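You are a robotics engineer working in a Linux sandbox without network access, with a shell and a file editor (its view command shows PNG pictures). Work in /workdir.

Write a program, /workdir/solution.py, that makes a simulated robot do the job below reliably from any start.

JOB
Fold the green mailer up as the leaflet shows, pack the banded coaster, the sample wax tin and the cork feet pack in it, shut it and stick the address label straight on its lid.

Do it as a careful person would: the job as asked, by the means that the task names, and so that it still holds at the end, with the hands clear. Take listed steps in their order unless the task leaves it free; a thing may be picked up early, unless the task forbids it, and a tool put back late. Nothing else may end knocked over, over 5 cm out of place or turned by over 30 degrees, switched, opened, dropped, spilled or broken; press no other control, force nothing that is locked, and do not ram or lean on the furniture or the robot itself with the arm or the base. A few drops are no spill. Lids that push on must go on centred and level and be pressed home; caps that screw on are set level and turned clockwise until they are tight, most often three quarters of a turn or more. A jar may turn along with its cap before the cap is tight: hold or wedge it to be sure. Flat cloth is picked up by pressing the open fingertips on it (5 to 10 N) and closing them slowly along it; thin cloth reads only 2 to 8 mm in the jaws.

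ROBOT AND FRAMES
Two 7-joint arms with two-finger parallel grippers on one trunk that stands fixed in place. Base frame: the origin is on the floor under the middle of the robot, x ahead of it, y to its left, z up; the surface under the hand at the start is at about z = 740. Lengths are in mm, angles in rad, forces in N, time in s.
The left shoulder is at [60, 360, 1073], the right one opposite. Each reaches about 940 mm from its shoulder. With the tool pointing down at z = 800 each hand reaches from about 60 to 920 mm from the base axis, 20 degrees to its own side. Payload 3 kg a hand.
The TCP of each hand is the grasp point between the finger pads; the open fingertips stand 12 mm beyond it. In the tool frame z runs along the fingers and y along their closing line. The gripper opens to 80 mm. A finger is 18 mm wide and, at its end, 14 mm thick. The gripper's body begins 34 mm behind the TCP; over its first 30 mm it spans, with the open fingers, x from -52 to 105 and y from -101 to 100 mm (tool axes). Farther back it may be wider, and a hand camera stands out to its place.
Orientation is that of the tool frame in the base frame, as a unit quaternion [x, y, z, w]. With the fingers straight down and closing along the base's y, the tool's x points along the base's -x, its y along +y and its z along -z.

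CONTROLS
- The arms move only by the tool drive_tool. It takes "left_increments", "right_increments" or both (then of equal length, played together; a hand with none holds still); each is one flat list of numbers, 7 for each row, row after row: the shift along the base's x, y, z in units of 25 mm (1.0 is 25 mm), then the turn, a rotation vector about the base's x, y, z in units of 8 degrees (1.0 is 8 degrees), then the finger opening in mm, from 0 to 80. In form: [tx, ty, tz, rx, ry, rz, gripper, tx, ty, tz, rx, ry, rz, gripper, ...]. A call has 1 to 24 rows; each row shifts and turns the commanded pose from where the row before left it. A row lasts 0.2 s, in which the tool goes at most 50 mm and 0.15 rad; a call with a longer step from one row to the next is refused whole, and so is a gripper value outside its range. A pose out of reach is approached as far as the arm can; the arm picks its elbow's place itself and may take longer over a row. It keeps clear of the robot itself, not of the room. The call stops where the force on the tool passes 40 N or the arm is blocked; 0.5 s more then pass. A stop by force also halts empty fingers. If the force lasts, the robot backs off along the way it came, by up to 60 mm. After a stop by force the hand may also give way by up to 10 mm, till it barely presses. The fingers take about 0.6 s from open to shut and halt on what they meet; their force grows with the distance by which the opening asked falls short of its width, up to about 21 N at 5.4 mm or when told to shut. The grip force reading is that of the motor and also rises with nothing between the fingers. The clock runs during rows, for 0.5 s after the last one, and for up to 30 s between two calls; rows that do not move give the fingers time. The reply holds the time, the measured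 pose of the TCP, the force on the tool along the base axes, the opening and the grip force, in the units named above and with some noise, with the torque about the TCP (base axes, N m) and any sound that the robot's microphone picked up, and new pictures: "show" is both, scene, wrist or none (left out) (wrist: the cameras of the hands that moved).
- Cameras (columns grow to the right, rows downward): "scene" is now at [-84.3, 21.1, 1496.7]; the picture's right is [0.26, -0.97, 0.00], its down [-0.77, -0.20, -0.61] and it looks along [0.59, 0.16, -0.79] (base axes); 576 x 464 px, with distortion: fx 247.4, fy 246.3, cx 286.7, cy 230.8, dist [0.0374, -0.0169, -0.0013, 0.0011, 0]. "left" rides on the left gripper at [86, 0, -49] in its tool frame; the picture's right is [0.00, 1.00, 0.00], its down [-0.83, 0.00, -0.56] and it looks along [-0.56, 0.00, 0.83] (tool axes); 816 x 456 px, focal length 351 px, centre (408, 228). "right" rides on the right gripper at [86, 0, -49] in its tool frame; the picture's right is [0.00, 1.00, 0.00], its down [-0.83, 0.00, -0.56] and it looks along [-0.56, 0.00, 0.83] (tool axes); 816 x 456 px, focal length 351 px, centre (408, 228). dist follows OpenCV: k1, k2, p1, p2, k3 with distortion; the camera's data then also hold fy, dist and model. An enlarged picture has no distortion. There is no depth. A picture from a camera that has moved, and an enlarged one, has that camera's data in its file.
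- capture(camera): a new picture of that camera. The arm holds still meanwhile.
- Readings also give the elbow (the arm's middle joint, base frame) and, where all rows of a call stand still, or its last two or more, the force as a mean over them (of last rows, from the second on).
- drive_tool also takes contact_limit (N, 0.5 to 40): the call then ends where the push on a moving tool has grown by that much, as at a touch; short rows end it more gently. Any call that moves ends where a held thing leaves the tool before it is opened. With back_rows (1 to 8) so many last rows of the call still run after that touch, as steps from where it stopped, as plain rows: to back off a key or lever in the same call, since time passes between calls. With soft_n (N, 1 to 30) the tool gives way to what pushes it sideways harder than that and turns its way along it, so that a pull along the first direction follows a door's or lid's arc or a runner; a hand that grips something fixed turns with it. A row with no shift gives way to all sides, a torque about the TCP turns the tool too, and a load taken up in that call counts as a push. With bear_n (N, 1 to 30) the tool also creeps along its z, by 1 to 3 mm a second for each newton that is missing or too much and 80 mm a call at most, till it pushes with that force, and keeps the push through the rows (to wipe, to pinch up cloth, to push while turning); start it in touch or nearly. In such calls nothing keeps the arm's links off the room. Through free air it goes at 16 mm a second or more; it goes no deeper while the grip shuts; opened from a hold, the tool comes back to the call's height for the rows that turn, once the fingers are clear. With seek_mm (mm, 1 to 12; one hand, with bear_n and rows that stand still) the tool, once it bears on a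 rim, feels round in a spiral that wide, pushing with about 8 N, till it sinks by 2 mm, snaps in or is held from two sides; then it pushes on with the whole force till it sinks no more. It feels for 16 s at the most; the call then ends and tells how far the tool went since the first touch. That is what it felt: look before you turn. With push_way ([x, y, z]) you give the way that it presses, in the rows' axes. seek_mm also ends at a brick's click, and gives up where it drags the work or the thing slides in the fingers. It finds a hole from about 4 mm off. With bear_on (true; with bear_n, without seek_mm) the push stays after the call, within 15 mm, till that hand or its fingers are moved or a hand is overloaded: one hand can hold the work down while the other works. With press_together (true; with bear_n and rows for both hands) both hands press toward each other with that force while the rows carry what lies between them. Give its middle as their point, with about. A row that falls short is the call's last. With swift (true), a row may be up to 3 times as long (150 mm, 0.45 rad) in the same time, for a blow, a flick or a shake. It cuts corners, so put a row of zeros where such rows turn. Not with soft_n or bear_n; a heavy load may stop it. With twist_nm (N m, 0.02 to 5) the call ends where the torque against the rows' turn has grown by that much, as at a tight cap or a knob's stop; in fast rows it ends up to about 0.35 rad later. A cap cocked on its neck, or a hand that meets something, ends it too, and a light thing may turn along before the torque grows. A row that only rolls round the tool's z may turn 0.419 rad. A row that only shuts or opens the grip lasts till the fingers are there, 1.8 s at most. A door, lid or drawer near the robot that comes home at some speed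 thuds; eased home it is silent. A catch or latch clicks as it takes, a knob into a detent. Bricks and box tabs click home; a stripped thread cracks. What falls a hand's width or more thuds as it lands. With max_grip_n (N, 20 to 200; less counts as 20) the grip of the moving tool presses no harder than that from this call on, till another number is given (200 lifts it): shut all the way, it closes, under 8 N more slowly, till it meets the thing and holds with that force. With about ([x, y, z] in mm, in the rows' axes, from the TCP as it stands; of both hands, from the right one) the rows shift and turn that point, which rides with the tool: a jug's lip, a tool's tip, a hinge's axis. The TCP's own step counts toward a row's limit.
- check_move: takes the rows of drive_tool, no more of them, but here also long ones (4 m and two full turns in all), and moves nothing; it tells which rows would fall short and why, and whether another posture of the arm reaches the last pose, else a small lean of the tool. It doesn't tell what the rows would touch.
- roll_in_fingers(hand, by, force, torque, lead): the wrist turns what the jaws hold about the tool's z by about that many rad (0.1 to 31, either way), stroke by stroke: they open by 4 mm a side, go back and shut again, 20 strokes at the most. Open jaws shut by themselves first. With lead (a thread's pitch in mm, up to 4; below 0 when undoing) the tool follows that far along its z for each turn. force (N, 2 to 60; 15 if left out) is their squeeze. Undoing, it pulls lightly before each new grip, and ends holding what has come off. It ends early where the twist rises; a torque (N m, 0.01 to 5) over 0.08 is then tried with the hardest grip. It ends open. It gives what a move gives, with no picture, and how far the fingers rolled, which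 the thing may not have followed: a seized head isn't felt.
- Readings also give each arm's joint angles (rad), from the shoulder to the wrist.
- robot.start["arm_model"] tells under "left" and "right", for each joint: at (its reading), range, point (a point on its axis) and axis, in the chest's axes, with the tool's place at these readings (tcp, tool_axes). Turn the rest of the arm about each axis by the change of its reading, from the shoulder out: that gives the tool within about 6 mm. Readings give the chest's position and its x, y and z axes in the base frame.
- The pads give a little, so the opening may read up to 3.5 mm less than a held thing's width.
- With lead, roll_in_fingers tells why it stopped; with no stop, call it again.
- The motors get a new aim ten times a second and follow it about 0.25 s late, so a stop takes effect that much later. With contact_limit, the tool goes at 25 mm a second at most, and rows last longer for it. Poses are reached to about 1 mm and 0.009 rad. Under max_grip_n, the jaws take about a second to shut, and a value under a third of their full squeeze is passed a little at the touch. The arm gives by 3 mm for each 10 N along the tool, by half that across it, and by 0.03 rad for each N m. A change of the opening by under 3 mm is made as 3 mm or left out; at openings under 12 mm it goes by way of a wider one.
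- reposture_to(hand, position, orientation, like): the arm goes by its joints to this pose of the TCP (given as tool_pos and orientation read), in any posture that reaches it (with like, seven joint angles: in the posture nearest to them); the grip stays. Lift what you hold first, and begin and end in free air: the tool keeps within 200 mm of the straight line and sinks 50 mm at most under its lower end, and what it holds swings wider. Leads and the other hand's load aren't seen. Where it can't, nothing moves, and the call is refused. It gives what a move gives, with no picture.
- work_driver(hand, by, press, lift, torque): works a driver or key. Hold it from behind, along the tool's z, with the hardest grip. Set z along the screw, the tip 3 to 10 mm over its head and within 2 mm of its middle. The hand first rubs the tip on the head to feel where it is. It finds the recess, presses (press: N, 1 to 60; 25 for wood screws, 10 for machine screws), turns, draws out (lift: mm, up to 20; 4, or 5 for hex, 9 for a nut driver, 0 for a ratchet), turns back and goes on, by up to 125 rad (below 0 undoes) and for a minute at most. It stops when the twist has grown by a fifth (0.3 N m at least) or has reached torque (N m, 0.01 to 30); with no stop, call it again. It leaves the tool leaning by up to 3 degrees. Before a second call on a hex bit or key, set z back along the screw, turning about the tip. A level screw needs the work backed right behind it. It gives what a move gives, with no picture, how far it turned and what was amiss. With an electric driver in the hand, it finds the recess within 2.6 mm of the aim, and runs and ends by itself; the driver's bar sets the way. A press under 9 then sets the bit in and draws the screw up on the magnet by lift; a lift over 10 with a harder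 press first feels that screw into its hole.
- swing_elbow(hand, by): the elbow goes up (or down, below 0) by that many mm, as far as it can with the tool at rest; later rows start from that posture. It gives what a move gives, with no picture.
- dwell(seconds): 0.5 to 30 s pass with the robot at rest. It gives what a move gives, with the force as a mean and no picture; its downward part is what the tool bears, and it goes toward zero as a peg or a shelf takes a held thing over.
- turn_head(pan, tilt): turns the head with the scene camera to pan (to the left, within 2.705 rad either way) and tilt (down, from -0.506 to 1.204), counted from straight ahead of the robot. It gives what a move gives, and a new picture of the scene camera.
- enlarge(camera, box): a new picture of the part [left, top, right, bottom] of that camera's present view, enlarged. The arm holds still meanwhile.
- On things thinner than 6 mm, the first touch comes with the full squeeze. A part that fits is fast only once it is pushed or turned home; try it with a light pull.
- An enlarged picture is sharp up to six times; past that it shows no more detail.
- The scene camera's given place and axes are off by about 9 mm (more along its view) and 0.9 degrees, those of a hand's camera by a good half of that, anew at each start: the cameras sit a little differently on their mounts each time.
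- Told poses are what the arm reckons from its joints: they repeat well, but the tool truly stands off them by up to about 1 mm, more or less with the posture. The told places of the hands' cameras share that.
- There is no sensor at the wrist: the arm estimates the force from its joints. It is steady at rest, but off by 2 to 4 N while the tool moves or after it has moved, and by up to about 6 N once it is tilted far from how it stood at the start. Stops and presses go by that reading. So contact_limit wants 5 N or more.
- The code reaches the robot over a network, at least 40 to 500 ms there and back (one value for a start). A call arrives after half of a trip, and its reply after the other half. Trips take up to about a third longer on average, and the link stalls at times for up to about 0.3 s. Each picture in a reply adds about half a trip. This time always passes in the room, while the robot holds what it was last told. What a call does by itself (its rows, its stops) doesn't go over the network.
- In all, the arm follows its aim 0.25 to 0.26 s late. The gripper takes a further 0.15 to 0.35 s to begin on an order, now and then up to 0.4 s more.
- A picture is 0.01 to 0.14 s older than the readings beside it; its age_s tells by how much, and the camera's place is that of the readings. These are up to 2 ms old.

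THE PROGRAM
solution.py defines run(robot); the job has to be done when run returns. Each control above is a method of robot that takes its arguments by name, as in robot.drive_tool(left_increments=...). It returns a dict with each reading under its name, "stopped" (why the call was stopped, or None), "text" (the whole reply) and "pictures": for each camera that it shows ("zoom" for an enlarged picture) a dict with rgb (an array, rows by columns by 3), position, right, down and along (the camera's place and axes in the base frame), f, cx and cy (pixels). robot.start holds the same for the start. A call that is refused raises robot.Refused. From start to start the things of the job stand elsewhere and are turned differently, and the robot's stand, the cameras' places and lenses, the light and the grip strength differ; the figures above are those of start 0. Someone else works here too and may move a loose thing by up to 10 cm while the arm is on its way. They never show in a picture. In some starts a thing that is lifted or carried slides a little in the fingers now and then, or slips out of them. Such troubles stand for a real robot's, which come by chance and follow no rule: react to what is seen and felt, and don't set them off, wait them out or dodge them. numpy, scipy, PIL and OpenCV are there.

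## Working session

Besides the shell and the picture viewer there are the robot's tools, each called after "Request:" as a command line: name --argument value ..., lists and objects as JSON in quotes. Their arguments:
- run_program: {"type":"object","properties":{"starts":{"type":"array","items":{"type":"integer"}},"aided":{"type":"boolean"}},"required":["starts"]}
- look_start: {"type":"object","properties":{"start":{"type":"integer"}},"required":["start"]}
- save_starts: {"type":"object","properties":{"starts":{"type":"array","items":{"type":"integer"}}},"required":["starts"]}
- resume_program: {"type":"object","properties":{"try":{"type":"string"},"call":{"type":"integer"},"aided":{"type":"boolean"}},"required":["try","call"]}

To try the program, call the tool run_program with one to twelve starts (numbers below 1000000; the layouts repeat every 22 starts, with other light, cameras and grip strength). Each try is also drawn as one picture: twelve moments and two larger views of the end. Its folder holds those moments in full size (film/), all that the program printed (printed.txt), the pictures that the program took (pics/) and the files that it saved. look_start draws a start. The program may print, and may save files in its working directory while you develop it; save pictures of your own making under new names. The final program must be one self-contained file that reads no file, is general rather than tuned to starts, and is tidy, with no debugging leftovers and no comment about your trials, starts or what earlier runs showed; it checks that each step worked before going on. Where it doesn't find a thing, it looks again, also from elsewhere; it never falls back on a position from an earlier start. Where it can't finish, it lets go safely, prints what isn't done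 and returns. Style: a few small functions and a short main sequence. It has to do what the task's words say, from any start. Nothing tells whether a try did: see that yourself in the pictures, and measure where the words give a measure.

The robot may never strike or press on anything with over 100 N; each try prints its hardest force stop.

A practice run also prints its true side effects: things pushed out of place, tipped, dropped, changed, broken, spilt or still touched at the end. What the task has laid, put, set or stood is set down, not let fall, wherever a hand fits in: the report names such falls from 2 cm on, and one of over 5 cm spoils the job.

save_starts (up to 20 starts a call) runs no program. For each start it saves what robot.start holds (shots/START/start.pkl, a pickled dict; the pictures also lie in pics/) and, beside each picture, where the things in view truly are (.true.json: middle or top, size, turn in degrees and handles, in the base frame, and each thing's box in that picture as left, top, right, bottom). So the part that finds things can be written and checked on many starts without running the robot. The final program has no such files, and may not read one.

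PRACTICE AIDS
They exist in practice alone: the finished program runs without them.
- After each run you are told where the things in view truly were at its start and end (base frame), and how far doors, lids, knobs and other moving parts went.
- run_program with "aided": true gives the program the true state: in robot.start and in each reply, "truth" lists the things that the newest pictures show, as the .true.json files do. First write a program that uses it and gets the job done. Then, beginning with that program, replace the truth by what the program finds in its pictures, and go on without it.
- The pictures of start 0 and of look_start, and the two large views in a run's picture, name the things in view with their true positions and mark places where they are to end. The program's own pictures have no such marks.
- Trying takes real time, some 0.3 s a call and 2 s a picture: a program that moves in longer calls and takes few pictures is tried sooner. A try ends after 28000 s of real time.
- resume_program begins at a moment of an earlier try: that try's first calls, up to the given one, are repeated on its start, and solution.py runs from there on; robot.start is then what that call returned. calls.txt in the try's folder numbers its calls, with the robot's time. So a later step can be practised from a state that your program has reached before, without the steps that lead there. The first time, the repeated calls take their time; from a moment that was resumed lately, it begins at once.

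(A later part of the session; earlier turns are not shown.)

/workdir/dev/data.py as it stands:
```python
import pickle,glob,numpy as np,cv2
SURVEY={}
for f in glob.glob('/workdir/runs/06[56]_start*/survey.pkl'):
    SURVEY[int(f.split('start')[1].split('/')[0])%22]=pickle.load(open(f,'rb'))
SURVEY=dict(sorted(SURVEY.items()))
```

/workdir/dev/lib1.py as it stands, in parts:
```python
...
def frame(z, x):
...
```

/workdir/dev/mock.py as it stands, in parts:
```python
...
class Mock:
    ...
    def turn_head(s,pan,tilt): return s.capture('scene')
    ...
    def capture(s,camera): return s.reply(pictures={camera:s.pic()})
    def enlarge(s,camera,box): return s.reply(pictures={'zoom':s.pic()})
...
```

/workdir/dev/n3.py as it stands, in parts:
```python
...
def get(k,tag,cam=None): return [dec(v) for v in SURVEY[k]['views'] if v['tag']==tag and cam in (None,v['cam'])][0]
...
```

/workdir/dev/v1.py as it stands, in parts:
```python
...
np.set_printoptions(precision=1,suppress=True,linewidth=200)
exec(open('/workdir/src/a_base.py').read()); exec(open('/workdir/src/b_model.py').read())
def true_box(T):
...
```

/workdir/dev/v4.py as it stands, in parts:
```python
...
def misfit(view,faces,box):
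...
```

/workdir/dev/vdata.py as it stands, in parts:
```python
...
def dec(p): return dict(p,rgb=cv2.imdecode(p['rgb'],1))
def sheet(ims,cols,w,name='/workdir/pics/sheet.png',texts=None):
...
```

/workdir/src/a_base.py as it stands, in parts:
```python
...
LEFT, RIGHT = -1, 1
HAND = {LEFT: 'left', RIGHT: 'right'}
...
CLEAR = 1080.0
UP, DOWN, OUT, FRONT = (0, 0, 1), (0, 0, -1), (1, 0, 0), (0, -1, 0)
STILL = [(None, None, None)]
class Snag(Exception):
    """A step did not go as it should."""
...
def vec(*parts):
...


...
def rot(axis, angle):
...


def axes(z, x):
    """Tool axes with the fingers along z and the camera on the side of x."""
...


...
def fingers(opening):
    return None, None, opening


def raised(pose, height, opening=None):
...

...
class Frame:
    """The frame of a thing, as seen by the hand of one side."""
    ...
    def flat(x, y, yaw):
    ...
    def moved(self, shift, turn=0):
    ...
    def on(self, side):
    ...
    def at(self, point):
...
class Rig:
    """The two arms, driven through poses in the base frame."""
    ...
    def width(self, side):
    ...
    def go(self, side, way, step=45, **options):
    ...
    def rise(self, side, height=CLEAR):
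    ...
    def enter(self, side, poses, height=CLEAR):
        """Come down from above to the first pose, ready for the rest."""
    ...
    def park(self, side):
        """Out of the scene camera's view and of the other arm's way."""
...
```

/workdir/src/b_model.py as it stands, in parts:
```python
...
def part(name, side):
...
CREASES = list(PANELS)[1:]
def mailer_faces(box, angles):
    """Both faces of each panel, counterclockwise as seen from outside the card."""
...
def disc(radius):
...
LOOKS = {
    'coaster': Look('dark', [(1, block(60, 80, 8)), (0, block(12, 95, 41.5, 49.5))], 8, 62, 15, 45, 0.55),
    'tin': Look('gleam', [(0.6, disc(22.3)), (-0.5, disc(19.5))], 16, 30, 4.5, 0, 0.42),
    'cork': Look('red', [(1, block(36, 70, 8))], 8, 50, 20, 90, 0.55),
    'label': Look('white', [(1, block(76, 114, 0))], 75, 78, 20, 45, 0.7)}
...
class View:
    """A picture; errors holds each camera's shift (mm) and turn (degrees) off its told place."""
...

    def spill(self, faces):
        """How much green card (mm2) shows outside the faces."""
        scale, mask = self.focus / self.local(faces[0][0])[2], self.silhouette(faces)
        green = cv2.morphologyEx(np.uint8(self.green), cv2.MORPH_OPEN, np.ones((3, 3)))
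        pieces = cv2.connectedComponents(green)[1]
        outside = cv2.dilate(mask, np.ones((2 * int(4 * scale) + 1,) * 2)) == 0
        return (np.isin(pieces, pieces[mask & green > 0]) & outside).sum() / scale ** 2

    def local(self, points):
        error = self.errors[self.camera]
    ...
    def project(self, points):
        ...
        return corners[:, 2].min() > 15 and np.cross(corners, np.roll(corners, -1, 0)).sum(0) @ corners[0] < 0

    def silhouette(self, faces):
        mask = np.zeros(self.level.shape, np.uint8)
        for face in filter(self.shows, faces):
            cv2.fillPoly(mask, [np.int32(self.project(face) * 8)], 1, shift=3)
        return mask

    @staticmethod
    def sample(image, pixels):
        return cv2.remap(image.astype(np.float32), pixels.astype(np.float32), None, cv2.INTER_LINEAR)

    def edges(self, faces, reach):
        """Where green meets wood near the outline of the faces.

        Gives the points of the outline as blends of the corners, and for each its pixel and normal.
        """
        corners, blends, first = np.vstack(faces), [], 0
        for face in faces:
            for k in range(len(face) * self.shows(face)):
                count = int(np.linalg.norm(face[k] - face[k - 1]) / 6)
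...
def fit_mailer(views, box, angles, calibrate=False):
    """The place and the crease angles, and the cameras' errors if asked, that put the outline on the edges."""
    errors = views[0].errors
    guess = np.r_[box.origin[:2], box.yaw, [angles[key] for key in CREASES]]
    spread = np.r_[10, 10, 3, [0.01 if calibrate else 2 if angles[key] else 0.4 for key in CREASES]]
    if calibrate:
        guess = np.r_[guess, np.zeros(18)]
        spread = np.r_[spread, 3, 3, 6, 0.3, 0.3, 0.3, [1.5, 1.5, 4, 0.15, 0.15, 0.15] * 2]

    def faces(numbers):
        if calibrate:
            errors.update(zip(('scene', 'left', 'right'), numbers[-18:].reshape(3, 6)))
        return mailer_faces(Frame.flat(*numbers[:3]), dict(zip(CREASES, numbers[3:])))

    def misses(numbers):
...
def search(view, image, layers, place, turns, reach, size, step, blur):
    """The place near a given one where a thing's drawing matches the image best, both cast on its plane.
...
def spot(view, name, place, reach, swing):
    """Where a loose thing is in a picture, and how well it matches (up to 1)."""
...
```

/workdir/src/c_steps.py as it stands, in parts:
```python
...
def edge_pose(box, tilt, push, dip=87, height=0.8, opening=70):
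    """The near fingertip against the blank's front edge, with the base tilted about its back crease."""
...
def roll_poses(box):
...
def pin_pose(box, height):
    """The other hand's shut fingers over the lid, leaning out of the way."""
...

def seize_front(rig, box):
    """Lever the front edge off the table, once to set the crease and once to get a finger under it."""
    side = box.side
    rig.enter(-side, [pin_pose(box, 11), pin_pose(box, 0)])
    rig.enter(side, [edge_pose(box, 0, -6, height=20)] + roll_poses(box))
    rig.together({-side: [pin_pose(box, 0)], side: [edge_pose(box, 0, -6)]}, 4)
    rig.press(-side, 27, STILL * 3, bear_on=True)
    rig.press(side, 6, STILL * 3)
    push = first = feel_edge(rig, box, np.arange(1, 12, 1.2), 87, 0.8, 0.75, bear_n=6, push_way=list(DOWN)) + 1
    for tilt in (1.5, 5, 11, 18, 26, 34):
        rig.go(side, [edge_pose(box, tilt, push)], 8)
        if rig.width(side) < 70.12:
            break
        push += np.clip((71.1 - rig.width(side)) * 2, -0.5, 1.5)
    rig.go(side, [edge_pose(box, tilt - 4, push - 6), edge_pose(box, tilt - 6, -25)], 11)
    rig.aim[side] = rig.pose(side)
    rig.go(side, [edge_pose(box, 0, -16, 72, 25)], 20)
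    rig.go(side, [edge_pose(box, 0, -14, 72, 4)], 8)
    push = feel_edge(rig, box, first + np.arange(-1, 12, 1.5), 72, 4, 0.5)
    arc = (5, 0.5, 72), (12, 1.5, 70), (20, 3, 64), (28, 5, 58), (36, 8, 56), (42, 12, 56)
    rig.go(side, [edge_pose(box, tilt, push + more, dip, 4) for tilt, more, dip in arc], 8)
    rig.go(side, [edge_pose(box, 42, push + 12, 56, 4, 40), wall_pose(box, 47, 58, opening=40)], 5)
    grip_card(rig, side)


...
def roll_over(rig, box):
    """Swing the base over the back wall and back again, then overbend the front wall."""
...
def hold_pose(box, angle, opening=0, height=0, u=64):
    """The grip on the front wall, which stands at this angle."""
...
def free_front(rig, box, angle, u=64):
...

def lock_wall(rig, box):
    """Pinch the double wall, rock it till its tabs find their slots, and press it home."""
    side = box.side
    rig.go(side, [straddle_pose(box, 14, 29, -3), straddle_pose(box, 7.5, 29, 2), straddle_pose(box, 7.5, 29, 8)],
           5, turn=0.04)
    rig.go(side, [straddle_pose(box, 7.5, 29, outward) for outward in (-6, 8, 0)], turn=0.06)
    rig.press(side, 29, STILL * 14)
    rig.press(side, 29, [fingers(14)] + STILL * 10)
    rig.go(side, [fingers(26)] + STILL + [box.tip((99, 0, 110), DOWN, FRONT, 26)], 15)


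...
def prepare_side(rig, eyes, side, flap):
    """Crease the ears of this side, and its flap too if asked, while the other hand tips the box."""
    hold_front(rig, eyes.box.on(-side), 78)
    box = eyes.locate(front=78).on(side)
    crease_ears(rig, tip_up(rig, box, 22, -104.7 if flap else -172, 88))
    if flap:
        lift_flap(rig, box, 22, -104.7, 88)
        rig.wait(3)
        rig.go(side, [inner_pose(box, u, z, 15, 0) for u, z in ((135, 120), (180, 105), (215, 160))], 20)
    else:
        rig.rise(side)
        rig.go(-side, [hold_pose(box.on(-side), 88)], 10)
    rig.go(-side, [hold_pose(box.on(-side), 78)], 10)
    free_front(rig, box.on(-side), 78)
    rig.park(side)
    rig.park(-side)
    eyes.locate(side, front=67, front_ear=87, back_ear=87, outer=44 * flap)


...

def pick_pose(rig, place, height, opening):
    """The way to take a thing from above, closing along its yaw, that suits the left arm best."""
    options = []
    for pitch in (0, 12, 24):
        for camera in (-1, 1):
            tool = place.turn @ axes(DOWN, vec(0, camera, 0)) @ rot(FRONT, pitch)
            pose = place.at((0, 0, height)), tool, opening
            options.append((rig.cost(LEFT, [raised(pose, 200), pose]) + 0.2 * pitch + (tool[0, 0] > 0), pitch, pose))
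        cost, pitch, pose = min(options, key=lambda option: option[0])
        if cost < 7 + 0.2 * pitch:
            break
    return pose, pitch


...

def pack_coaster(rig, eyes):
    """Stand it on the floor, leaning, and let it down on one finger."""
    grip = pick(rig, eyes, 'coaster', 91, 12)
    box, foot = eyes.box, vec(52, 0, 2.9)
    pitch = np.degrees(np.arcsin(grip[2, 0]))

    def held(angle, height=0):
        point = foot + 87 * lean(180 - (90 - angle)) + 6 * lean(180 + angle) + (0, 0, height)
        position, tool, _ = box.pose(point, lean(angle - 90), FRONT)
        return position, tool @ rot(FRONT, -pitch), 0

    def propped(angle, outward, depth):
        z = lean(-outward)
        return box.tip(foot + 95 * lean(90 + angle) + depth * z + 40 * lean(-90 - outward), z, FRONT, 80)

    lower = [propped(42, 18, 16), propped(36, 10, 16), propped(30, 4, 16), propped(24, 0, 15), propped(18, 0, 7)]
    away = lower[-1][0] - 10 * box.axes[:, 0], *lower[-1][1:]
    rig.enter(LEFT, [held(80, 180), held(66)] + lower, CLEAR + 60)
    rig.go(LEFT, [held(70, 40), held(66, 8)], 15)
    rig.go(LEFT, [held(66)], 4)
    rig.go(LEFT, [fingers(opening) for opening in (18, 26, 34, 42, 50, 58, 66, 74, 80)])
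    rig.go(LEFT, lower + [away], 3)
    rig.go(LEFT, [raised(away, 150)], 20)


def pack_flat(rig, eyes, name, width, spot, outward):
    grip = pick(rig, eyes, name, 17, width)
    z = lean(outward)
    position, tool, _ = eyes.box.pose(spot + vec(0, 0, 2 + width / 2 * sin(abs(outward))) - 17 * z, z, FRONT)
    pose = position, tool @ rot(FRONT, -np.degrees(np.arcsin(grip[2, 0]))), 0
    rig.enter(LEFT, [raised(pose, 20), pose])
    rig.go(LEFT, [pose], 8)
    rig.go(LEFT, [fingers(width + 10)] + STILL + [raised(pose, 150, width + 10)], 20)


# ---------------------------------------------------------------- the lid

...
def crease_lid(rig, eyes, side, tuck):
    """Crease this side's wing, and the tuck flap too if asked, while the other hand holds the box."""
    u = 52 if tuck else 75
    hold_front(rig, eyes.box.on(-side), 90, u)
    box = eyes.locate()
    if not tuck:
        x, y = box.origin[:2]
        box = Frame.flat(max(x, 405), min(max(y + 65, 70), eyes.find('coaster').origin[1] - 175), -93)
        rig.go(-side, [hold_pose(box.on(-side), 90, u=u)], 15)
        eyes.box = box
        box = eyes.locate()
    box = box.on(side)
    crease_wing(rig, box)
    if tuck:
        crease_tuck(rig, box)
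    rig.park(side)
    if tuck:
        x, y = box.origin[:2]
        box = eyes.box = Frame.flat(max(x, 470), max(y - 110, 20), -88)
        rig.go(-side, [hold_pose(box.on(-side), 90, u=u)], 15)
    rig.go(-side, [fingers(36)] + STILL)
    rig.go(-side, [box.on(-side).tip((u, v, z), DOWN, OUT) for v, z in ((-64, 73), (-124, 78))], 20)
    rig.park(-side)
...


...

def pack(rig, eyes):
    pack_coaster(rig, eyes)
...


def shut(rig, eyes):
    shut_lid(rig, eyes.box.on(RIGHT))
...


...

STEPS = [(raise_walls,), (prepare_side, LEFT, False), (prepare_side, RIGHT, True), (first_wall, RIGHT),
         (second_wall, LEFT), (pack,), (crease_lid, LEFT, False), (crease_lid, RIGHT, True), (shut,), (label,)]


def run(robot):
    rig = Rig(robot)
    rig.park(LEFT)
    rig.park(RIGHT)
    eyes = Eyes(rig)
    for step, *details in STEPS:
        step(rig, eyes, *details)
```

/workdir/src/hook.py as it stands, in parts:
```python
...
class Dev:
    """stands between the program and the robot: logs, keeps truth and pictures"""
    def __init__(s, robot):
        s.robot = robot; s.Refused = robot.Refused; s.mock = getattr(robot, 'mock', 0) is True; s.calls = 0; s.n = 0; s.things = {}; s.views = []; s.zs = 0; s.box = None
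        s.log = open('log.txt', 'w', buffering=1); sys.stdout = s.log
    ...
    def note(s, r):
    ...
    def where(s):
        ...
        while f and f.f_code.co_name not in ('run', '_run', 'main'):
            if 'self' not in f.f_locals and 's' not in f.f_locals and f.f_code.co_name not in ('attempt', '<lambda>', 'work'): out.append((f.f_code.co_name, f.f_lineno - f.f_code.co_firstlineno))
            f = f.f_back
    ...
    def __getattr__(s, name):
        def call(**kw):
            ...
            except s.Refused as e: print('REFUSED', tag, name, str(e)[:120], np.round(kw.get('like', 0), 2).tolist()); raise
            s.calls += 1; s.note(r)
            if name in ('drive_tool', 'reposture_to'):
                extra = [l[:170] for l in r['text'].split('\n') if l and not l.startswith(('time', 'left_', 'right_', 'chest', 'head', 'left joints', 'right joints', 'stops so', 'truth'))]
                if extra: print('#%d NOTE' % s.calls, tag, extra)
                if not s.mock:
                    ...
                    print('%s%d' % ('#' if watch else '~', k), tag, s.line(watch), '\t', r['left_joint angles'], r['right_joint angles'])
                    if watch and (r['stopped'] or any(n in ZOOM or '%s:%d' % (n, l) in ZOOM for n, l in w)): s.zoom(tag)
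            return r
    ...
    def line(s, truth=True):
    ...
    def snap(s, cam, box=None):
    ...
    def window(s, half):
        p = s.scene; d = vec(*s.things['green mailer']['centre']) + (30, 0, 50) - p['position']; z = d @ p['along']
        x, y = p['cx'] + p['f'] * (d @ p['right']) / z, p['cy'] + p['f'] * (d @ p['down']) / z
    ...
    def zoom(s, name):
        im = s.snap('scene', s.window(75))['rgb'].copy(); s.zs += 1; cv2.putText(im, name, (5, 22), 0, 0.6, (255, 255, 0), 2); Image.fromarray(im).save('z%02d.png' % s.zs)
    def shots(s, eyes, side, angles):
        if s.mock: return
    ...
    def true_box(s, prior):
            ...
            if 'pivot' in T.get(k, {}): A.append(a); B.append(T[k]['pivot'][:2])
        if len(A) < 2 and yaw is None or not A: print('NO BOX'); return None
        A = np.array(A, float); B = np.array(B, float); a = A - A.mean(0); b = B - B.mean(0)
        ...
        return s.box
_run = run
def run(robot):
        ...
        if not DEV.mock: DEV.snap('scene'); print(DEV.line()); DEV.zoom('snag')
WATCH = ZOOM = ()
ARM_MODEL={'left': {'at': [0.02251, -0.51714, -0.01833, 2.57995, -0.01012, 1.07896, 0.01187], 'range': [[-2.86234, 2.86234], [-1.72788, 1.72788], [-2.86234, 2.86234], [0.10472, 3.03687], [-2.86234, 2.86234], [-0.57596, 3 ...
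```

```bash
cd /workdir; cp -r src src_bak1; python3 - <<'E'
import re
p='/workdir/src/b_model.py'; s=open(p).read()
s=s.replace('''    def spill(self, faces):
        """How much green card (mm2) shows outside the faces."""
        scale, mask = self.focus / self.local(faces[0][0])[2], self.silhouette(faces)
        green = cv2.morphologyEx(np.uint8(self.green), cv2.MORPH_OPEN, np.ones((3, 3)))
        pieces = cv2.connectedComponents(green)[1]
        outside = cv2.dilate(mask, np.ones((2 * int(4 * scale) + 1,) * 2)) == 0
        return (np.isin(pieces, pieces[mask & green > 0]) & outside).sum() / scale ** 2

''','')
s=s.replace('''    @staticmethod
    def sample(''','''    def misfit(self, faces):
        """How much card (mm2) shows outside the faces, and how much table inside them."""
        scale, mask = self.focus / self.local(faces[0][0])[2], self.silhouette(faces)
        margin = np.ones((2 * int(3 * scale) + 1,) * 2)
        green = cv2.morphologyEx(np.uint8(self.green), cv2.MORPH_OPEN, np.ones((3, 3)))
        wood = cv2.morphologyEx(np.uint8(self.wood), cv2.MORPH_OPEN, margin)
        pieces = cv2.connectedComponents(green)[1]
        card = np.isin(pieces, np.unique(pieces[mask & green > 0]))
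        return ((card & (cv2.dilate(mask, margin) == 0)).sum() + (wood & cv2.erode(mask, margin)).sum()) / scale ** 2

    @staticmethod
    def sample(''')
s=s.replace('''    faces(numbers)
    doubt = np.sqrt(np.diag(np.linalg.inv(normal))) * spread
    return Frame.flat(*numbers[:3]), dict(zip(CREASES, numbers[3:])), doubt, edges, misses(numbers)
''','''    faces(numbers)
    return Frame.flat(*numbers[:3]), dict(zip(CREASES, numbers[3:]))
''')
s=s.replace("0.01 if calibrate else 2 if angles[key] else 0.4","0.01 if calibrate else 2 if angles[key] > 3 else 0.4")
open(p,'w').write(s)
E
cat > src/b_eyes.py <<'E'
class Eyes:
    """Keeps track of the mailer and finds the loose things."""

    def __init__(self, rig):
        self.rig, self.robot = rig, rig.robot
        self.errors = {camera: np.zeros(6) for camera in ('scene', 'left', 'right')}
        self.wide = View(self.robot.turn_head(pan=0.05, tilt=0.92)['pictures']['scene'], 'scene', self.errors)
        self.box, self.angles, self.places = None, dict.fromkeys(CREASES, 0), {}

    def overview(self, middle, radius):
        """An enlarged picture of the scene camera."""
        ring = self.wide.project(middle + disc(radius)[0])
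        window = np.clip([ring.min(0), ring.max(0)], 0, self.wide.level.shape[::-1])
        reply = self.robot.enlarge(camera='scene', box=window.astype(int).ravel().tolist())
        return View(reply['pictures']['zoom'], 'scene', self.errors)

    def closeup(self, side):
        return View(self.robot.capture(camera=HAND[side])['pictures'][HAND[side]], HAND[side], self.errors)

    def seek(self, view, place, reach, swing):
        """The mailer's rough place, and how well it matches."""
        shape = mailer_faces(Frame(np.zeros(3), np.eye(3)), self.angles)
        return search(view, view.green, [(1, shape)], place, range(-swing, swing + 1, 5), reach, 340, 5, 60)

    def calibrate(self, views):
        """Find the cameras' errors on the flat blank, from a scene picture and some of the hands."""
        told = self.box
        box = fit_mailer(views[1:], self.seek(views[1], told, 50, 0)[0], self.angles)[0]
        true, seen = views[0].local(box.origin), views[0].local(told.origin)
        right, down = np.degrees(true[:2] / true[2] - seen[:2] / seen[2])
        self.errors['scene'] = vec(0, 0, 0, -down, right, 0)
        self.box = fit_mailer(views, box, self.angles, calibrate=True)[0]

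    def sweep(self, view, box, keys):
        """The crease angles, of which these are tried far and wide."""
        angles = dict(self.angles)
        for key in keys:
            options = [{**angles, key: angles[key] + change} for change in sorted(range(-48, 49, 6), key=abs)]
            misfits = [view.misfit(mailer_faces(box, option)) for option in options]
            angles = next(option for option, misfit in zip(options, misfits) if misfit < min(misfits) + 60)
        return angles

    def locate(self, side=RIGHT, **angles):
        """Measure the mailer anew; the angles are those expected of the creases that were worked."""
        angles = {part(name, side): angle for name, angle in angles.items()}
        self.angles.update(angles)
        views = [self.overview(self.box.at((0, 70, 30)), 330)]
        views += [self.closeup(hand) for hand in HAND if self.rig.pose(hand)[0][2] < 1000]
        fits, guess = [], (self.box, self.angles)
        for stage in range(4):
            fit = fit_mailer(views, *guess)
            fits.append((views[0].misfit(mailer_faces(*fit)), fit))
            misfit, (box, fitted) = min(fits, key=lambda item: item[0])
            if misfit < 250:
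                break
            if stage == 1:
                guess = self.seek(views[0], self.seek(views[0], box, 130, 30)[0], 30, 5)[0], self.angles
            else:
                guess = box, self.sweep(views[0], box, [key for key in CREASES if key in angles or self.angles[key] > 3])
        self.box, self.angles = box, fitted
        if misfit > 2500:
            raise Snag('the mailer does not look as it should')
        return box

    def recheck(self):
        """Make sure that the mailer is still where it was."""
        before = self.box
        if np.linalg.norm(self.locate().at((0, -130, 0)) - before.at((0, -130, 0))) > 4:
            raise Snag('the mailer has moved')

    def find(self, name):
        """Search the table for a loose thing with the scene camera, then with a hand's."""
        look = LOOKS[name]
        areas = [Frame.flat(540, y, -90).moved((0, 0, look.height)) for y in (330, 0, -330)]
        for close in (False, True):
            for area in areas[::-1] if name == 'label' else areas:
                if close:
                    side = LEFT if area.origin[1] >= 0 else RIGHT
                    self.rig.enter(side, [area.pose((0, -20, 340 - look.height), DOWN, FRONT)])
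                    view = self.closeup(side)
                    self.rig.park(side)
                else:
                    view = self.overview(area.origin, 380)
                place, score = spot(view, name, area, 380, look.swing)
                if score > look.least:
                    self.places[name] = place = place.moved((0, 0, -look.height))
                    return place if look.swing else view.roomiest(place)
        raise Snag('the %s was not found' % name)

    def refine(self, name, place):
        """The thing's place as the left hand sees it from nearby."""
        look, view = LOOKS[name], self.closeup(LEFT)
        for reach in (20, 130):
            found, score = spot(view, name, place.moved((0, 0, look.height)), reach, look.swing)
            if score > look.least + 0.12:
                self.places[name] = found.moved((0, 0, -look.height))
                return self.places[name]
        raise Snag('the %s is not where it was' % name)


def survey(rig, eyes):
    """Find the flat blank, and look at it with both hands to learn how the cameras truly sit."""
    for error in eyes.errors.values():
        error[:] = 0
    middle = Frame.flat(480, 40, -90)
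    views = [eyes.overview(middle.at((0, 90, 0)), 460)]
    box, score = eyes.seek(views[0], middle, 220, 45)
    if score < 0.55:
        raise Snag('the blank was not found')
    eyes.box = box = fit_mailer(views, box, eyes.angles)[0]
    for side in HAND:
        poses = [box.on(side).pose(point, DOWN, camera, 80) for point, camera in
                 (((150, -20, 200), FRONT), ((-50, -20, 200), FRONT), ((70, 130, 190), OUT), ((80, -40, 120), OUT))]
        rig.enter(side, poses)
        for pose in poses:
            rig.go(side, [pose] + STILL)
            views.append(eyes.closeup(side))
        rig.park(side)
    eyes.recheck()
    eyes.calibrate(views)


E
python3 - <<'E'
p='/workdir/src/b_model.py'; s=open(p).read()
s=s.replace('''    def edges(self, faces, reach):''','''    def roomiest(self, place):
        """The place turned so that there is most bare table on both sides of it."""
        spots = np.dstack(np.meshgrid((-54, -46, -38, 38, 46, 54), (-18, 0, 18), 0))
        return max((place.moved((0, 0, 0), turn) for turn in (0, 30, -30, 60, -60, 90)),
                   key=lambda option: self.sample(self.wood, self.project(option.at(spots))).sum().round())

    def edges(self, faces, reach):''')
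open(p,'w').write(s)
E
cat > dev/v9.py <<'E'
from n3 import *
import time,sys
np.set_printoptions(precision=1,suppress=True,linewidth=200)
for f in ('a_base','b_model','b_eyes'): exec(open('/workdir/src/%s.py'%f).read())
NAME={k:(('','right ','left ')[k[1]]+dict(front='front wall',back='back wall',lid='lid',tuck='tuck flap',front_ear='front ear',back_ear='back ear',outer='outer wall',top='wall top',inner='inner wall',wing='lid wing')[k[0]]) for k in CREASES}
def true_box(T):
    A=[];B=[];t=T.get('green mailer'); yaw=t['yaw'] if t else None
    if t and t['tilt']<3: A.append((0,0)); B.append(t['centre'][:2])
    for k,a in {'left outer wall':(-103.2,0),'right outer wall':(103.2,0),'front wall':(0,-63.8),'back wall':(0,63.8),'lid':(0,131.7),'tuck flap':(0,256.1),'left inner wall':(-177.2,0),'right inner wall':(177.2,0)}.items():
        if 'pivot' in T.get(k,{}) and T[k]['pivot'][2]<743: A.append(a); B.append(T[k]['pivot'][:2])
    A=np.array(A,float); B=np.array(B,float); a=A-A.mean(0); b=B-B.mean(0)
    if len(A)>1:
        y=np.degrees(np.arctan2((a[:,0]*b[:,1]-a[:,1]*b[:,0]).sum(),(a*b).sum())); yaw=y if yaw is None else np.clip(y,yaw-0.5,yaw+0.5)
    return Frame.flat(*(B.mean(0)-rot(UP,yaw)[:2,:2]@A.mean(0)),yaw)
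def err(b,t): return np.r_[t.local(b.origin)[:2],b.yaw-t.yaw]
def draw(p,view,faces):
    im=p['rgb'].copy()
    for f in filter(view.shows,faces): cv2.polylines(im,[np.int32(view.project(f)*8)],True,(255,255,0),1,cv2.LINE_AA,3)
    return im
class Fake(Eyes):
    def __init__(s):
        s.errors={c:np.zeros(6) for c in ('scene','left','right')}; s.angles=dict.fromkeys(CREASES,0); s.places={}; s.rig=s; s.pics={}
    def pose(s,h): return [[0,0,900 if HAND[h] in s.pics else 1100]]
    def overview(s,*a): s.v=View(s.pics['zoom'],'scene',s.errors); return s.v
    def closeup(s,h): return View(s.pics[HAND[h]],HAND[h],s.errors)
def cal(k):
    e=Fake(); P=[get(k,'zm')]+[get(k,t,h) for h in ('left','right') for t in 'ABC']; Vs=[View(p,p['cam'],e.errors) for p in P]
    b,s=e.seek(Vs[0],Frame.flat(480,40,-90),220,45); e.box=fit_mailer(Vs[:1],b,e.angles)[0]; e.calibrate(Vs); return e
if __name__=='__main__':
  for k,V in ((1,views('102_start1')[:4]+views('105_*')[1:3]+views('106_*')[1:]+views('107_*')[1:2]+views('109_*')[1:]),(9,views('102_start9')[:6])):
    e=cal(k); print(k,err(e.box,true_box(SURVEY[k]['things']))); ims=[]; rng=np.random.default_rng(0); noise=float(sys.argv[1])
    for x in V:
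        e.pics={c:dec(p) for c,p in x['pics'].items()}
        T=true_box(x['things']); e.box=Frame.flat(*(T.origin[:2]+rng.normal(0,noise,2)),T.yaw+rng.normal(0,min(6,noise/3))); t0=time.time()
        try: b=e.locate(x['side'],**x['angles'])
        except Snag as s: print(s)
        F=mailer_faces(e.box,e.angles)
        print(x['run'][:3],x['call'],x['where'][0][0][:9] if x['where'] else '',err(e.box,T),'%.0f %.1fs'%(e.v.misfit(F),time.time()-t0),' '.join('%s=%.0f(%s)'%(''.join(w[0] for w in NAME[c].split()).upper(),e.angles[c],'%.0f'%x['things'][NAME[c]]['now']) for c in CREASES if NAME[c] in x['things'] and abs(e.angles[c]-x['things'][NAME[c]]['now'])>4))
        ims.append(draw(e.pics['zoom'],e.v,F))
    if k==1: sheet(ims[1:21],4,470)
E
cd dev; python3 v9.py 5
```

```text
1 [-0.5 -1.1 -0. ]
102 3  [-2.8 -7.2  1. ] 0 0.2s 
102 48 raise_wal [-2.7 -7.2  0.4] 0 0.2s 
102 54 prepare_s [-2.3 -6.8  0.8] 79 0.2s 
102 79 prepare_s [-3.3 -7.4  1.3] 0 0.2s 
105 19 prepare_s [-4.1 -6.7  0.6] 107 0.2s LBE=83(88)
105 68 prepare_s [-4.  -6.6  0.5] 433 2.6s 
106 27 stand_wal [-6.  -8.2 -0.5] 186 0.2s FW=58(67)
106 43 first_wal [-2.2 -7.1  0.7] 171 1.5s LOW=1(8)
106 53 first_wal [-1.1 -7.4  0.4] 790 3.0s LOW=1(8) ROW=79(84) RWT=0(7) RIW=0(6)
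106 74 first_wal [-3.  -7.7  0.7] 189 0.2s LOW=1(8)
106 81 second_wa [-8.  -7.8  0. ] 189 0.3s LOW=1(8) RFE=84(90) ROW=80(90)
106 109 second_wa [-7.9 -0.   0.4] 243 0.3s LOW=93(87) LWT=0(6) LIW=0(6) RFE=82(90) ROW=79(90)
106 133 second_wa [-3.6 -6.9  1.4] 28 0.2s 
107 77 pack [-3.1 -6.9  1.4] 1158 3.8s 
109 6 crease_li [-8.9 -0.7  1.2] 331 4.7s RFE=83(90) ROW=80(90)
109 11 crease_li [-8.5 -7.2  1.2] 402 4.1s LFE=85(90) RFE=82(90) ROW=80(90)
109 33 crease_li [-5.4 -7.9  0. ] 1159 4.6s 
109 39 crease_li [-2.8 -7.5  1.2] 1486 4.9s LFE=84(90)
109 76 crease_li [-5.7 -6.3  0.5] 1175 4.9s 
109 100 shut [-5.4 -6.2  1.3] 0 0.2s 
109 129 label [-5.6 -5.6  0.6] 0 0.2s 
9 [-0.6  0.4 -0.1]
102 4  [-0.9  0.1 -0.2] 0 0.2s 
102 50 raise_wal [-0.2  0.5 -0. ] 0 0.2s 
102 56 prepare_s [-0.8  0.4  0.1] 0 0.3s 
102 81 prepare_s [-0.   1.  -0.2] 241 0.2s 
102 87 prepare_s [-0.1  0.8 -0. ] 0 0.2s LBE=85(74)
102 125 prepare_s [-1.1  0.8  0.1] 0 1.0s 
```

```bash
cd /workdir; python3 - <<'E'
p='/workdir/src/b_model.py'; s=open(p).read()
a=s.index('    def misfit('); b=s.index('    @staticmethod\n    def sample(')
s=s[:a]+'''    def misfit(self, faces):
        """How far (mm2) the card reaches out of the faces, and the table into them."""
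        scale, mask = self.focus / self.local(faces[0][0])[2], self.silhouette(faces)
        margin, area = np.ones((2 * int(3 * scale) + 1,) * 2), 0
        for colour, own in ((self.green, mask), (self.wood, 1 - mask)):
            patches = cv2.morphologyEx(np.uint8(colour), cv2.MORPH_OPEN, margin)
            pieces = cv2.connectedComponents(patches)[1]
            area += (np.isin(pieces, np.unique(pieces[own & patches > 0])) & (cv2.dilate(own, margin) == 0)).sum()
        return area / scale ** 2

'''+s[b:]
open(p,'w').write(s)

p='/workdir/src/c_steps.py'; s=open(p).read()
s=s.replace('''def seize_front(rig, box):
    """Lever the front edge off the table, once to set the crease and once to get a finger under it."""
    side = box.side
    rig.enter(-side, [pin_pose(box, 11), pin_pose(box, 0)])
    rig.enter(side, [edge_pose(box, 0, -6, height=20)] + roll_poses(box))
''','''def seize_front(rig, box):
    """Lever the front edge off the table, once to set the crease and once to get a finger under it."""
    side = box.side
''')
s=s.replace('''    seize_front(rig, box)
    roll_over(rig, box)
    rig.park(box.side)
    eyes.locate(front=67, back=64)''','''    rig.enter(-box.side, [pin_pose(box, 11), pin_pose(box, 0)])
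    rig.enter(box.side, [edge_pose(box, 0, -6, height=20)] + roll_poses(box))
    eyes.recheck()
    seize_front(rig, box)
    roll_over(rig, box)
    rig.park(box.side)
    eyes.locate(front=62, back=62)''')
s=s.replace("eyes.locate(side, front=67, front_ear=87, back_ear=87, outer=44 * flap)","eyes.locate(side, front=65, front_ear=87, back_ear=87, outer=44 if flap else 6)")
s=s.replace('''    lock_wall(rig, box)
    free_front(rig, box.on(-side), 87)
    rig.park(side)
    rig.park(-side)
''','''    lock_wall(rig, box)
    rig.park(side)
    box = eyes.box = Frame.flat(*box.origin[:2], -90)
    rig.go(-side, [hold_pose(box.on(-side), 87)], 15)
    free_front(rig, box.on(-side), 87)
    rig.park(-side)
''')
a=s.index('def pick_pose('); b=s.index('def pack_coaster(')
s=s[:a]+'''def best_grip(rig, place, height):
    """The tool's axes in a thing's frame, closing along its x, that suit the left arm best."""
    options = []
    for pitch in (0, 12, 24):
        for camera in (-1, 1):
            grip = axes(DOWN, vec(0, camera, 0)) @ rot(FRONT, pitch)
            pose = place.at((0, 0, height)), place.turn @ grip, None
            options.append((rig.cost(LEFT, [raised(pose, 200), pose]) + 0.2 * pitch + (pose[1][0, 0] > 0), grip))
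        cost, grip = min(options, key=lambda option: option[0])
        if cost < 7 + 0.2 * pitch:
            break
    return grip


def pick(rig, eyes, name, height, width, opening):
    """Take a thing with the left hand; gives the tool's axes in the thing's frame."""
    def pose(above, opening):
        return place.at((0, 0, height + above)), place.turn @ grip, opening

    place = eyes.find(name)
    grip = best_grip(rig, place, height)
    rig.enter(LEFT, [pose(70, opening), pose(0, opening)])
    seen, place = place, eyes.refine(name, place)
    if np.linalg.norm(place.origin - seen.origin) > 20:
        raise Snag('the %s has moved' % name)
    rig.go(LEFT, [pose(50, opening), pose(0, opening)], 20)
    rig.go(LEFT, [fingers(0)])
    if not width - 5 < rig.width(LEFT) < width + 3:
        raise Snag('the %s is not in the fingers' % name)
    rig.holding[LEFT] = True
    rig.go(LEFT, [pose(25, 0)], 10)
    rig.go(LEFT, [pose(180, 0)], 25)
    return grip


'''+s[b:]
s=s.replace("grip = pick(rig, eyes, 'coaster', 91, 12)","grip = pick(rig, eyes, 'coaster', 91, 12, 48)")
s=s.replace("grip = pick(rig, eyes, name, 17, width)","grip = pick(rig, eyes, name, 17, width, width + 18)")
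s=s.replace("eyes.find('coaster').origin[1]","eyes.places['coaster'].origin[1]")
a=s.index('def pack(rig'); b=s.index('def shut(rig')
s=s[:a]+s[b:]
s=s.replace('''    rig.go(LEFT, [raised(away, 150)], 20)
''','''    rig.go(LEFT, [raised(away, 150)], 20)
    rig.park(LEFT)
    eyes.locate()
''')
s=s.replace('''[raised(pose, 150, width + 10)], 20)
''','''[raised(pose, 150, width + 10)], 20)
    rig.park(LEFT)
    eyes.locate()
''')
a=s.index('STEPS = ')
s=s[:a]+'''STEPS = [
    ('find the blank', survey),
    ('raise the front and the back wall', raise_walls),
    ('fold the left ears in', prepare_side, LEFT, False),
    ('fold the right ears in', prepare_side, RIGHT, True),
    ('roll the right wall over', first_wall, RIGHT),
    ('roll the left wall over', second_wall, LEFT),
    ('pack the coaster', pack_coaster),
    ('pack the tin', pack_flat, 'tin', 44, (25, 0, 15), -6),
    ('pack the cork feet', pack_flat, 'cork', 36, (-58, 0, 7), 12),
    ('fold the left wing in', crease_lid, LEFT, False),
    ('fold the right wing and the tuck flap in', crease_lid, RIGHT, True),
    ('shut the lid', shut),
    ('stick the label on', label)]


def let_go(rig):
    """Open both hands, draw them back along the fingers and park them."""
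    for side in HAND:
        position, tool = rig.aim[side] = rig.pose(side)
        if position[2] < CLEAR - 50:
            opening = min(80, rig.width(side) + 14)
            rig.go(side, [fingers(opening)] + STILL + [(position - 60 * tool[:, 2], None, None)], 15)
            rig.rise(side)
    for side in HAND:
        rig.park(side)


def attempt(rig, eyes, step, details):
    """Do a step; if it goes wrong, let go, look again and begin it anew."""
    for again in range(3):
        try:
            if again:
                let_go(rig)
                if step is not survey:
                    eyes.locate()
            step(rig, eyes, *details)
            return True
        except (Snag, rig.robot.Refused) as snag:
            print('Trouble:', snag)
    return False


def run(robot):
    rig = Rig(robot)
    let_go(rig)
    eyes = Eyes(rig)
    for number, (_, step, *details) in enumerate(STEPS):
        if not attempt(rig, eyes, step, details):
            let_go(rig)
            print('Not done:', '; '.join(task for task, *_ in STEPS[number:]))
            return
'''
open(p,'w').write(s)

p='/workdir/src/hook.py'; s=open(p).read()
a=s.index('    def shots('); b=s.index('    def true_box(')
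s=s[:a]+s[b:]
s=s.replace("            s.calls += 1; s.note(r)\n            if name in","            s.calls += 1; s.note(r)\n            if name == 'turn_head': s.scene = r['pictures']['scene']\n            if name in ('capture', 'enlarge'): s.pics.append((kw['camera'], list(r['pictures'].values())[0]))\n            if name in")
s=s.replace("s.zs = 0;","s.zs = 0; s.pics = [];")
s=s.replace("vec(*s.things['green mailer']['centre']) + (30, 0, 50)","EYES.box.origin + (30, 0, 50)")
s=s.replace("if watch and (r['stopped'] or","if watch and EYES and EYES.box and (r['stopped'] or")
s=s.replace("print('NO BOX'); return None","return None")
a=s.index('_run = run'); b=s.index('WATCH = ZOOM')
s=s[:a]+'''EYES = None; TRIES = 3; RESUME = None
NAME = {k: (('', 'right ', 'left ')[k[1]] + dict(front='front wall', back='back wall', lid='lid', tuck='tuck flap', front_ear='front ear', back_ear='back ear', outer='outer wall', top='wall top', inner='inner wall', wing='lid wing')[k[0]]) for k in CREASES}
def state_of(e): return dict(errors={k: v.round(3).tolist() for k, v in e.errors.items()}, box=e.box and [*map(float, e.box.origin[:2].round(2)), round(float(e.box.yaw), 2)], angles={k: round(float(v), 1) for k, v in e.angles.items()}, places={k: [*map(float, p.origin[:2].round(1)), round(float(p.yaw), 1)] for k, p in e.places.items()})
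def spy(name):
    f = getattr(Eyes, name)
    def g(e, *a, **kw):
        D = DEV; D.pics = []; D.fresh = n0 = D.n; k = D.calls; before = state_of(e); w = D.where(); tag = '/'.join(n for n, _ in w[::-1][:2]); res = None; text = ''
        try: res = f(e, *a, **kw); return res
        finally:
            T = {a: b for a, b in D.things.items() if b['t'] > n0}
            if name == 'locate':
                t = D.true_box(None); D.box = e.box; text = 'at %s ' % state_of(e)['box']
                if t: text += 'err %s ' % np.r_[t.local(e.box.origin)[:2], e.box.yaw - t.yaw]
                text += 'mis %.0f ' % View(D.pics[0][1], 'scene', e.errors).misfit(mailer_faces(e.box, e.angles))
                for c in CREASES:
                    tr = T.get(NAME[c], {}).get('now')
                    if abs(e.angles[c]) > 3 or abs(tr or 0) > 3: text += ''.join(w[0] for w in NAME[c].split()).upper() + ('=%.0f' % e.angles[c] if tr is None else '%.0f' % tr + ('(%.0f)' % e.angles[c] if abs(tr - e.angles[c]) > 3 else '')) + ' '
            elif res is not None:
                t = T.get(dict(coaster='coaster stand', tin='sample wax tin', cork='cork feet pack', label='address label')[a[0]]); text = '%s %s %.0f' % (a[0], res.origin[:2], res.yaw)
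                if t: text += ' err %s %.1f' % (res.origin[:2] - t['centre'][:2], (res.yaw - t['yaw'] + 45) % 90 - 45)
            print('@%d' % k, tag, name, text)
            D.views.append(dict(call=k, fn=name, args=[x if not isinstance(x, Frame) else [*x.origin[:2], x.yaw] for x in a], kw=kw, before=before, where=w, things=T, r={a: b for a, b in D.r.items() if a not in ('pictures', 'truth', 'text')},
                pics=[(c, dict(p, rgb=cv2.imencode('.png', p['rgb'])[1])) for c, p in D.pics]))
            pickle.dump(D.views, open('views.pkl', 'wb'))
    setattr(Eyes, name, g)
for _n in ('locate', 'find', 'refine'): spy(_n)
_attempt = attempt
def attempt(rig, eyes, step, details):
    global EYES
    EYES = eyes; k = [i for i, x in enumerate(STEPS) if x[1] is step and list(x[2:]) == list(details)][0]; count = [0]
    print('STEP %d call %d t=%.0f' % (k, DEV.calls, DEV.r['time']), step.__name__, '\\t', state_of(eyes))
    def work(*a):
        count[0] += 1
        try: return step(*a)
        except Snag as e:
            if eyes.box: DEV.snap('scene'); print('SNAG', DEV.calls, e, DEV.line()); DEV.zoom('snag')
            if count[0] >= TRIES: raise Quit()
            raise
    return _attempt(rig, eyes, step if step is survey else work, details)
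class Quit(Exception): pass
def resumed(robot):
    global EYES
    k, S = RESUME; rig = Rig(robot); EYES = e = Eyes(rig)
    e.errors.update({a: vec(*b) for a, b in S['errors'].items()}); e.box = Frame.flat(*S['box']); e.angles = S['angles']; e.places = {a: Frame.flat(*b) for a, b in S['places'].items()}
    for _, step, *details in STEPS[k:]:
        if not attempt(rig, e, step, details): return
_run = run
def run(robot):
    global DEV
    DEV = Dev(robot)
    try: (main if 'main' in globals() else resumed if RESUME else _run)(DEV)
    except Quit: pass
    print('END t=%.0f' % DEV.r['time'])
'''+s[b:]
s=s.replace("('attempt', '<lambda>', 'work')","('attempt', '<lambda>', 'work', 'g', 'resumed')")
open(p,'w').write(s)
E
cat > mk.sh <<'E'
#!/bin/bash
# usage: mk.sh [extra files]  (dev build);  mk.sh final
cd /workdir/src
if [ "$1" = final ]; then cat a_base.py b_model.py b_eyes.py c_steps.py > /workdir/solution.py; else cat a_base.py b_model.py b_eyes.py c_steps.py hook.py "$@" > /workdir/solution.py; fi
python3 -m py_compile /workdir/solution.py
E
cat > res.sh <<'E'
#!/bin/bash
# res.sh RUNDIR-prefix STEP [extra]: dev build that resumes at that step; prints the call
d=$(ls -d /workdir/runs/$1* | head -1); l=$(grep "^STEP $2 " $d/log.txt | tail -1)
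echo "RESUME = ($2, $(echo "$l" | cut -f2))" > /workdir/src/r.py; shift; shift; /workdir/mk.sh w.py r.py "$@"; echo $(basename $d) $(echo "$l" | cut -f1)
E
chmod +x res.sh; cat > src/w.py <<'E'
TRIES = 1
WATCH = ('lock_wall',)
E
./mk.sh w.py; sed -n 1,45p src/hook.py; cd dev; python3 v9.py 3 | tail -14
```

```text
import sys, pickle, os
from PIL import Image
np.set_printoptions(precision=1, suppress=True, linewidth=200)
class Dev:
    """stands between the program and the robot: logs, keeps truth and pictures"""
    def __init__(s, robot):
        s.robot = robot; s.Refused = robot.Refused; s.mock = getattr(robot, 'mock', 0) is True; s.calls = 0; s.n = 0; s.things = {}; s.views = []; s.zs = 0; s.pics = []; s.box = None
        s.log = open('log.txt', 'w', buffering=1); sys.stdout = s.log
        s.start = robot.start
        if 'time' not in s.start: s.start = dict(robot.dwell(seconds=0.5)); s.calls = 1
        s.start = dict(s.start, arm_model=robot.start.get('arm_model') or ARM_MODEL); s.r = s.start; s.note(s.start)
    def note(s, r):
        s.n += 1
        if 'time' in r: s.r = r
        for x in r.get('truth') or []: s.things[x['name'].replace('green mailer ', '')] = dict(x, t=s.n)
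    def where(s):
        f = sys._getframe(2); out = []
        while f and f.f_code.co_name not in ('run', '_run', 'main'):
            if 'self' not in f.f_locals and 's' not in f.f_locals and f.f_code.co_name not in ('attempt', '<lambda>', 'work', 'g', 'resumed'): out.append((f.f_code.co_name, f.f_lineno - f.f_code.co_firstlineno))
            f = f.f_back
        return out
    def __getattr__(s, name):
        def call(**kw):
            w = s.where(); tag = '/'.join(n for n, _ in w[::-1][:2]) + (':%d' % w[::-1][:2][-1][1] if w else '')
            if s.mock: s.robot.tag = tag
            try: r = getattr(s.robot, name)(**kw)
            except s.Refused as e: print('REFUSED', tag, name, str(e)[:120], np.round(kw.get('like', 0), 2).tolist()); raise
            s.calls += 1; s.note(r)
            if name == 'turn_head': s.scene = r['pictures']['scene']
            if name in ('capture', 'enlarge'): s.pics.append((kw['camera'], list(r['pictures'].values())[0]))
            if name in ('drive_tool', 'reposture_to'):
                extra = [l[:170] for l in r['text'].split('\n') if l and not l.startswith(('time', 'left_', 'right_', 'chest', 'head', 'left joints', 'right joints', 'stops so', 'truth'))]
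                if extra: print('#%d NOTE' % s.calls, tag, extra)
                if not s.mock:
                    k = s.calls; watch = name == 'drive_tool' and (r['stopped'] or any(n in WATCH for n, _ in w))
                    if watch: s.snap('scene')
                    print('%s%d' % ('#' if watch else '~', k), tag, s.line(watch), '\t', r['left_joint angles'], r['right_joint angles'])
                    if watch and EYES and EYES.box and (r['stopped'] or any(n in ZOOM or '%s:%d' % (n, l) in ZOOM for n, l in w)): s.zoom(tag)
            return r
        return call
    def line(s, truth=True):
        r = s.r; M = s.box.turn if s.box else np.eye(3); out = ''
        if truth:
109 6 crease_li [-7.5 -4.   3. ] 406 5.6s RFE=83(90) ROW=82(90)
109 11 crease_li [-8.8 -7.8  0.7] 326 4.8s RFE=82(90) ROW=80(90)
109 33 crease_li [-4.8 -7.5  0.3] 24 0.2s 
109 39 crease_li [-2.9 -7.4  1.2] 19 0.2s 
109 76 crease_li [-6.  -5.9  0.7] 14 0.2s 
109 100 shut [-5.5 -6.2  1.4] 0 0.2s 
109 129 label [-5.7 -5.6  0.7] 0 0.2s 
9 [-0.6  0.4 -0.1]
102 4  [-0.9  0.1 -0.2] 0 0.2s 
102 50 raise_wal [-0.2  0.5 -0. ] 0 0.2s 
102 56 prepare_s [-0.8  0.4  0.1] 0 0.3s 
102 81 prepare_s [-0.   1.  -0.2] 241 0.2s 
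102 87 prepare_s [-0.1  0.8 -0.1] 0 0.2s LBE=85(74)
102 125 prepare_s [-1.2  0.8  0.1] 0 1.4s 
```

Request:
run_program --starts '[2]' --aided true

```text
start 2: the program ran to its end; ended at 341 s after 174 calls; force stops 1, the hardest at 47 N; side effects: pk box left front ear is still touched; pk box left back ear is still touched; pk box right inner is still touched; pk box left dust is still touched; picture: runs/110_start2/film.png
truly, at the start (base frame, mm): green mailer middle [491.0, 54.0, 741.0], turned -98.0 degrees; banded coaster middle [525.0, 348.0, 791.0], turned -90.0 degrees; green mailer inside top [495.0, 53.0, 743.0], turned -98.0 degrees; sample wax tin middle [662.0, 256.0, 748.0], turned -100.0 degrees; cork feet pack middle [572.0, 501.0, 748.0], turned 42.0 degrees; address label middle [445.0, -299.0, 815.0], turned -97.0 degrees; coaster stand middle [525.0, 348.0, 748.0], turned -113.0 degrees; green mailer left inner wall middle [520.0, 262.0, 741.0], turned to 0.0 degrees (shut 90.0, open 0.0); green mailer right outer wall middle [471.0, -82.0, 741.0], turned to 0.0 degrees (shut 90.0, open 0.0); green mailer right wall top middle [466.0, -118.0, 741.0], turned to 0.0 degrees (shut 90.0, open 0.0); green mailer left wall top middle [515.0, 226.0, 741.0], turned to 0.0 degrees (shut 90.0, open 0.0); green mailer right back ear middle [568.0, -87.0, 741.0], turned to 0.0 degrees (shut 90.0, open 0.0); green mailer right inner wall middle [461.0, -154.0, 741.0], turned to 0.0 degrees (shut 90.0, open 0.0); green mailer right front ear middle [377.0, -60.0, 741.0], turned to -0.0 degrees (shut 90.0, open 0.0); green mailer left outer wall middle [510.0, 189.0, 741.0], turned to 0.0 degrees (shut 90.0, open 0.0); green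 mailer back wall middle [587.0, 40.0, 741.0], turned to -0.0 degrees (shut 90.0, open 0.0)
truly, at the end (base frame, mm): green mailer middle [502.0, 58.0, 741.0], turned -99.0 degrees; banded coaster middle [525.0, 348.0, 791.0], turned -90.0 degrees; green mailer inside top [506.0, 58.0, 743.0], turned -99.0 degrees; address label middle [445.0, -299.0, 815.0], turned -97.0 degrees; green mailer right wall top middle [486.0, -43.0, 812.0], turned to 19.4 degrees (shut 90.0, open 0.0); green mailer right inner wall middle [492.0, -10.0, 811.0], turned to 78.6 degrees (shut 90.0, open 0.0); green mailer left front ear middle [466.0, 164.0, 783.0], turned to 92.1 degrees (shut 90.0, open 0.0); green mailer right outer wall middle [486.0, -44.0, 775.0], turned to 89.6 degrees (shut 90.0, open 0.0); green mailer right front ear middle [435.0, -32.0, 783.0], turned to 91.2 degrees (shut 90.0, open 0.0); green mailer left outer wall middle [523.0, 193.0, 746.0], turned to 8.1 degrees (shut 90.0, open 0.0); green mailer left back ear middle [552.0, 152.0, 774.0], turned to 90.0 degrees (shut 90.0, open 0.0); green mailer left wall top middle [529.0, 229.0, 751.0], turned to 0.1 degrees (shut 90.0, open 0.0); green mailer left inner wall middle [534.0, 265.0, 757.0], turned to 0.0 degrees (shut 90.0, open 0.0); green mailer left lid wing middle [585.0, 164.0, 872.0], turned to -1.5 degrees (shut 90.0, open 0.0); green mailer back wall middle [565.0, 48.0, 775.0], turned to 90.3 degrees (shut 90.0, open 0.0); green mailer front wall middle [424.0, 70.0, 771.0], turned to 64.1 degrees (shut 90.0, open 0.0)
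truly, parts that move: green mailer left inner wall turns from 90 (shut) to 0 (open) degrees: 0 at the start, 0 to 0.1 on the way, 0 at the end; green mailer right outer wall turns from 90 (shut) to 0 (open) degrees: 0 at the start, -1.3 to 90.6 on the way, 89.6 at the end; green mailer right wall top turns from 90 (shut) to 0 (open) degrees: 0 at the start, 0 to 19.4 on the way, 19.4 at the end; green mailer left wall top turns from 90 (shut) to 0 (open) degrees: 0 at the start, 0 to 0.1 on the way, 0.1 at the end; green mailer right back ear turns from 90 (shut) to 0 (open) degrees: 0 at the start, -0.1 to 155 on the way, 98.6 at the end; green mailer right inner wall turns from 90 (shut) to 0 (open) degrees: 0 at the start, 0 to 80.9 on the way, 78.6 at the end; green mailer right front ear turns from 90 (shut) to 0 (open) degrees: -0 at the start, -0 to 149.7 on the way, 91.2 at the end; green mailer left outer wall turns from 90 (shut) to 0 (open) degrees: 0 at the start, -0.2 to 21.2 on the way, 8.1 at the end
```

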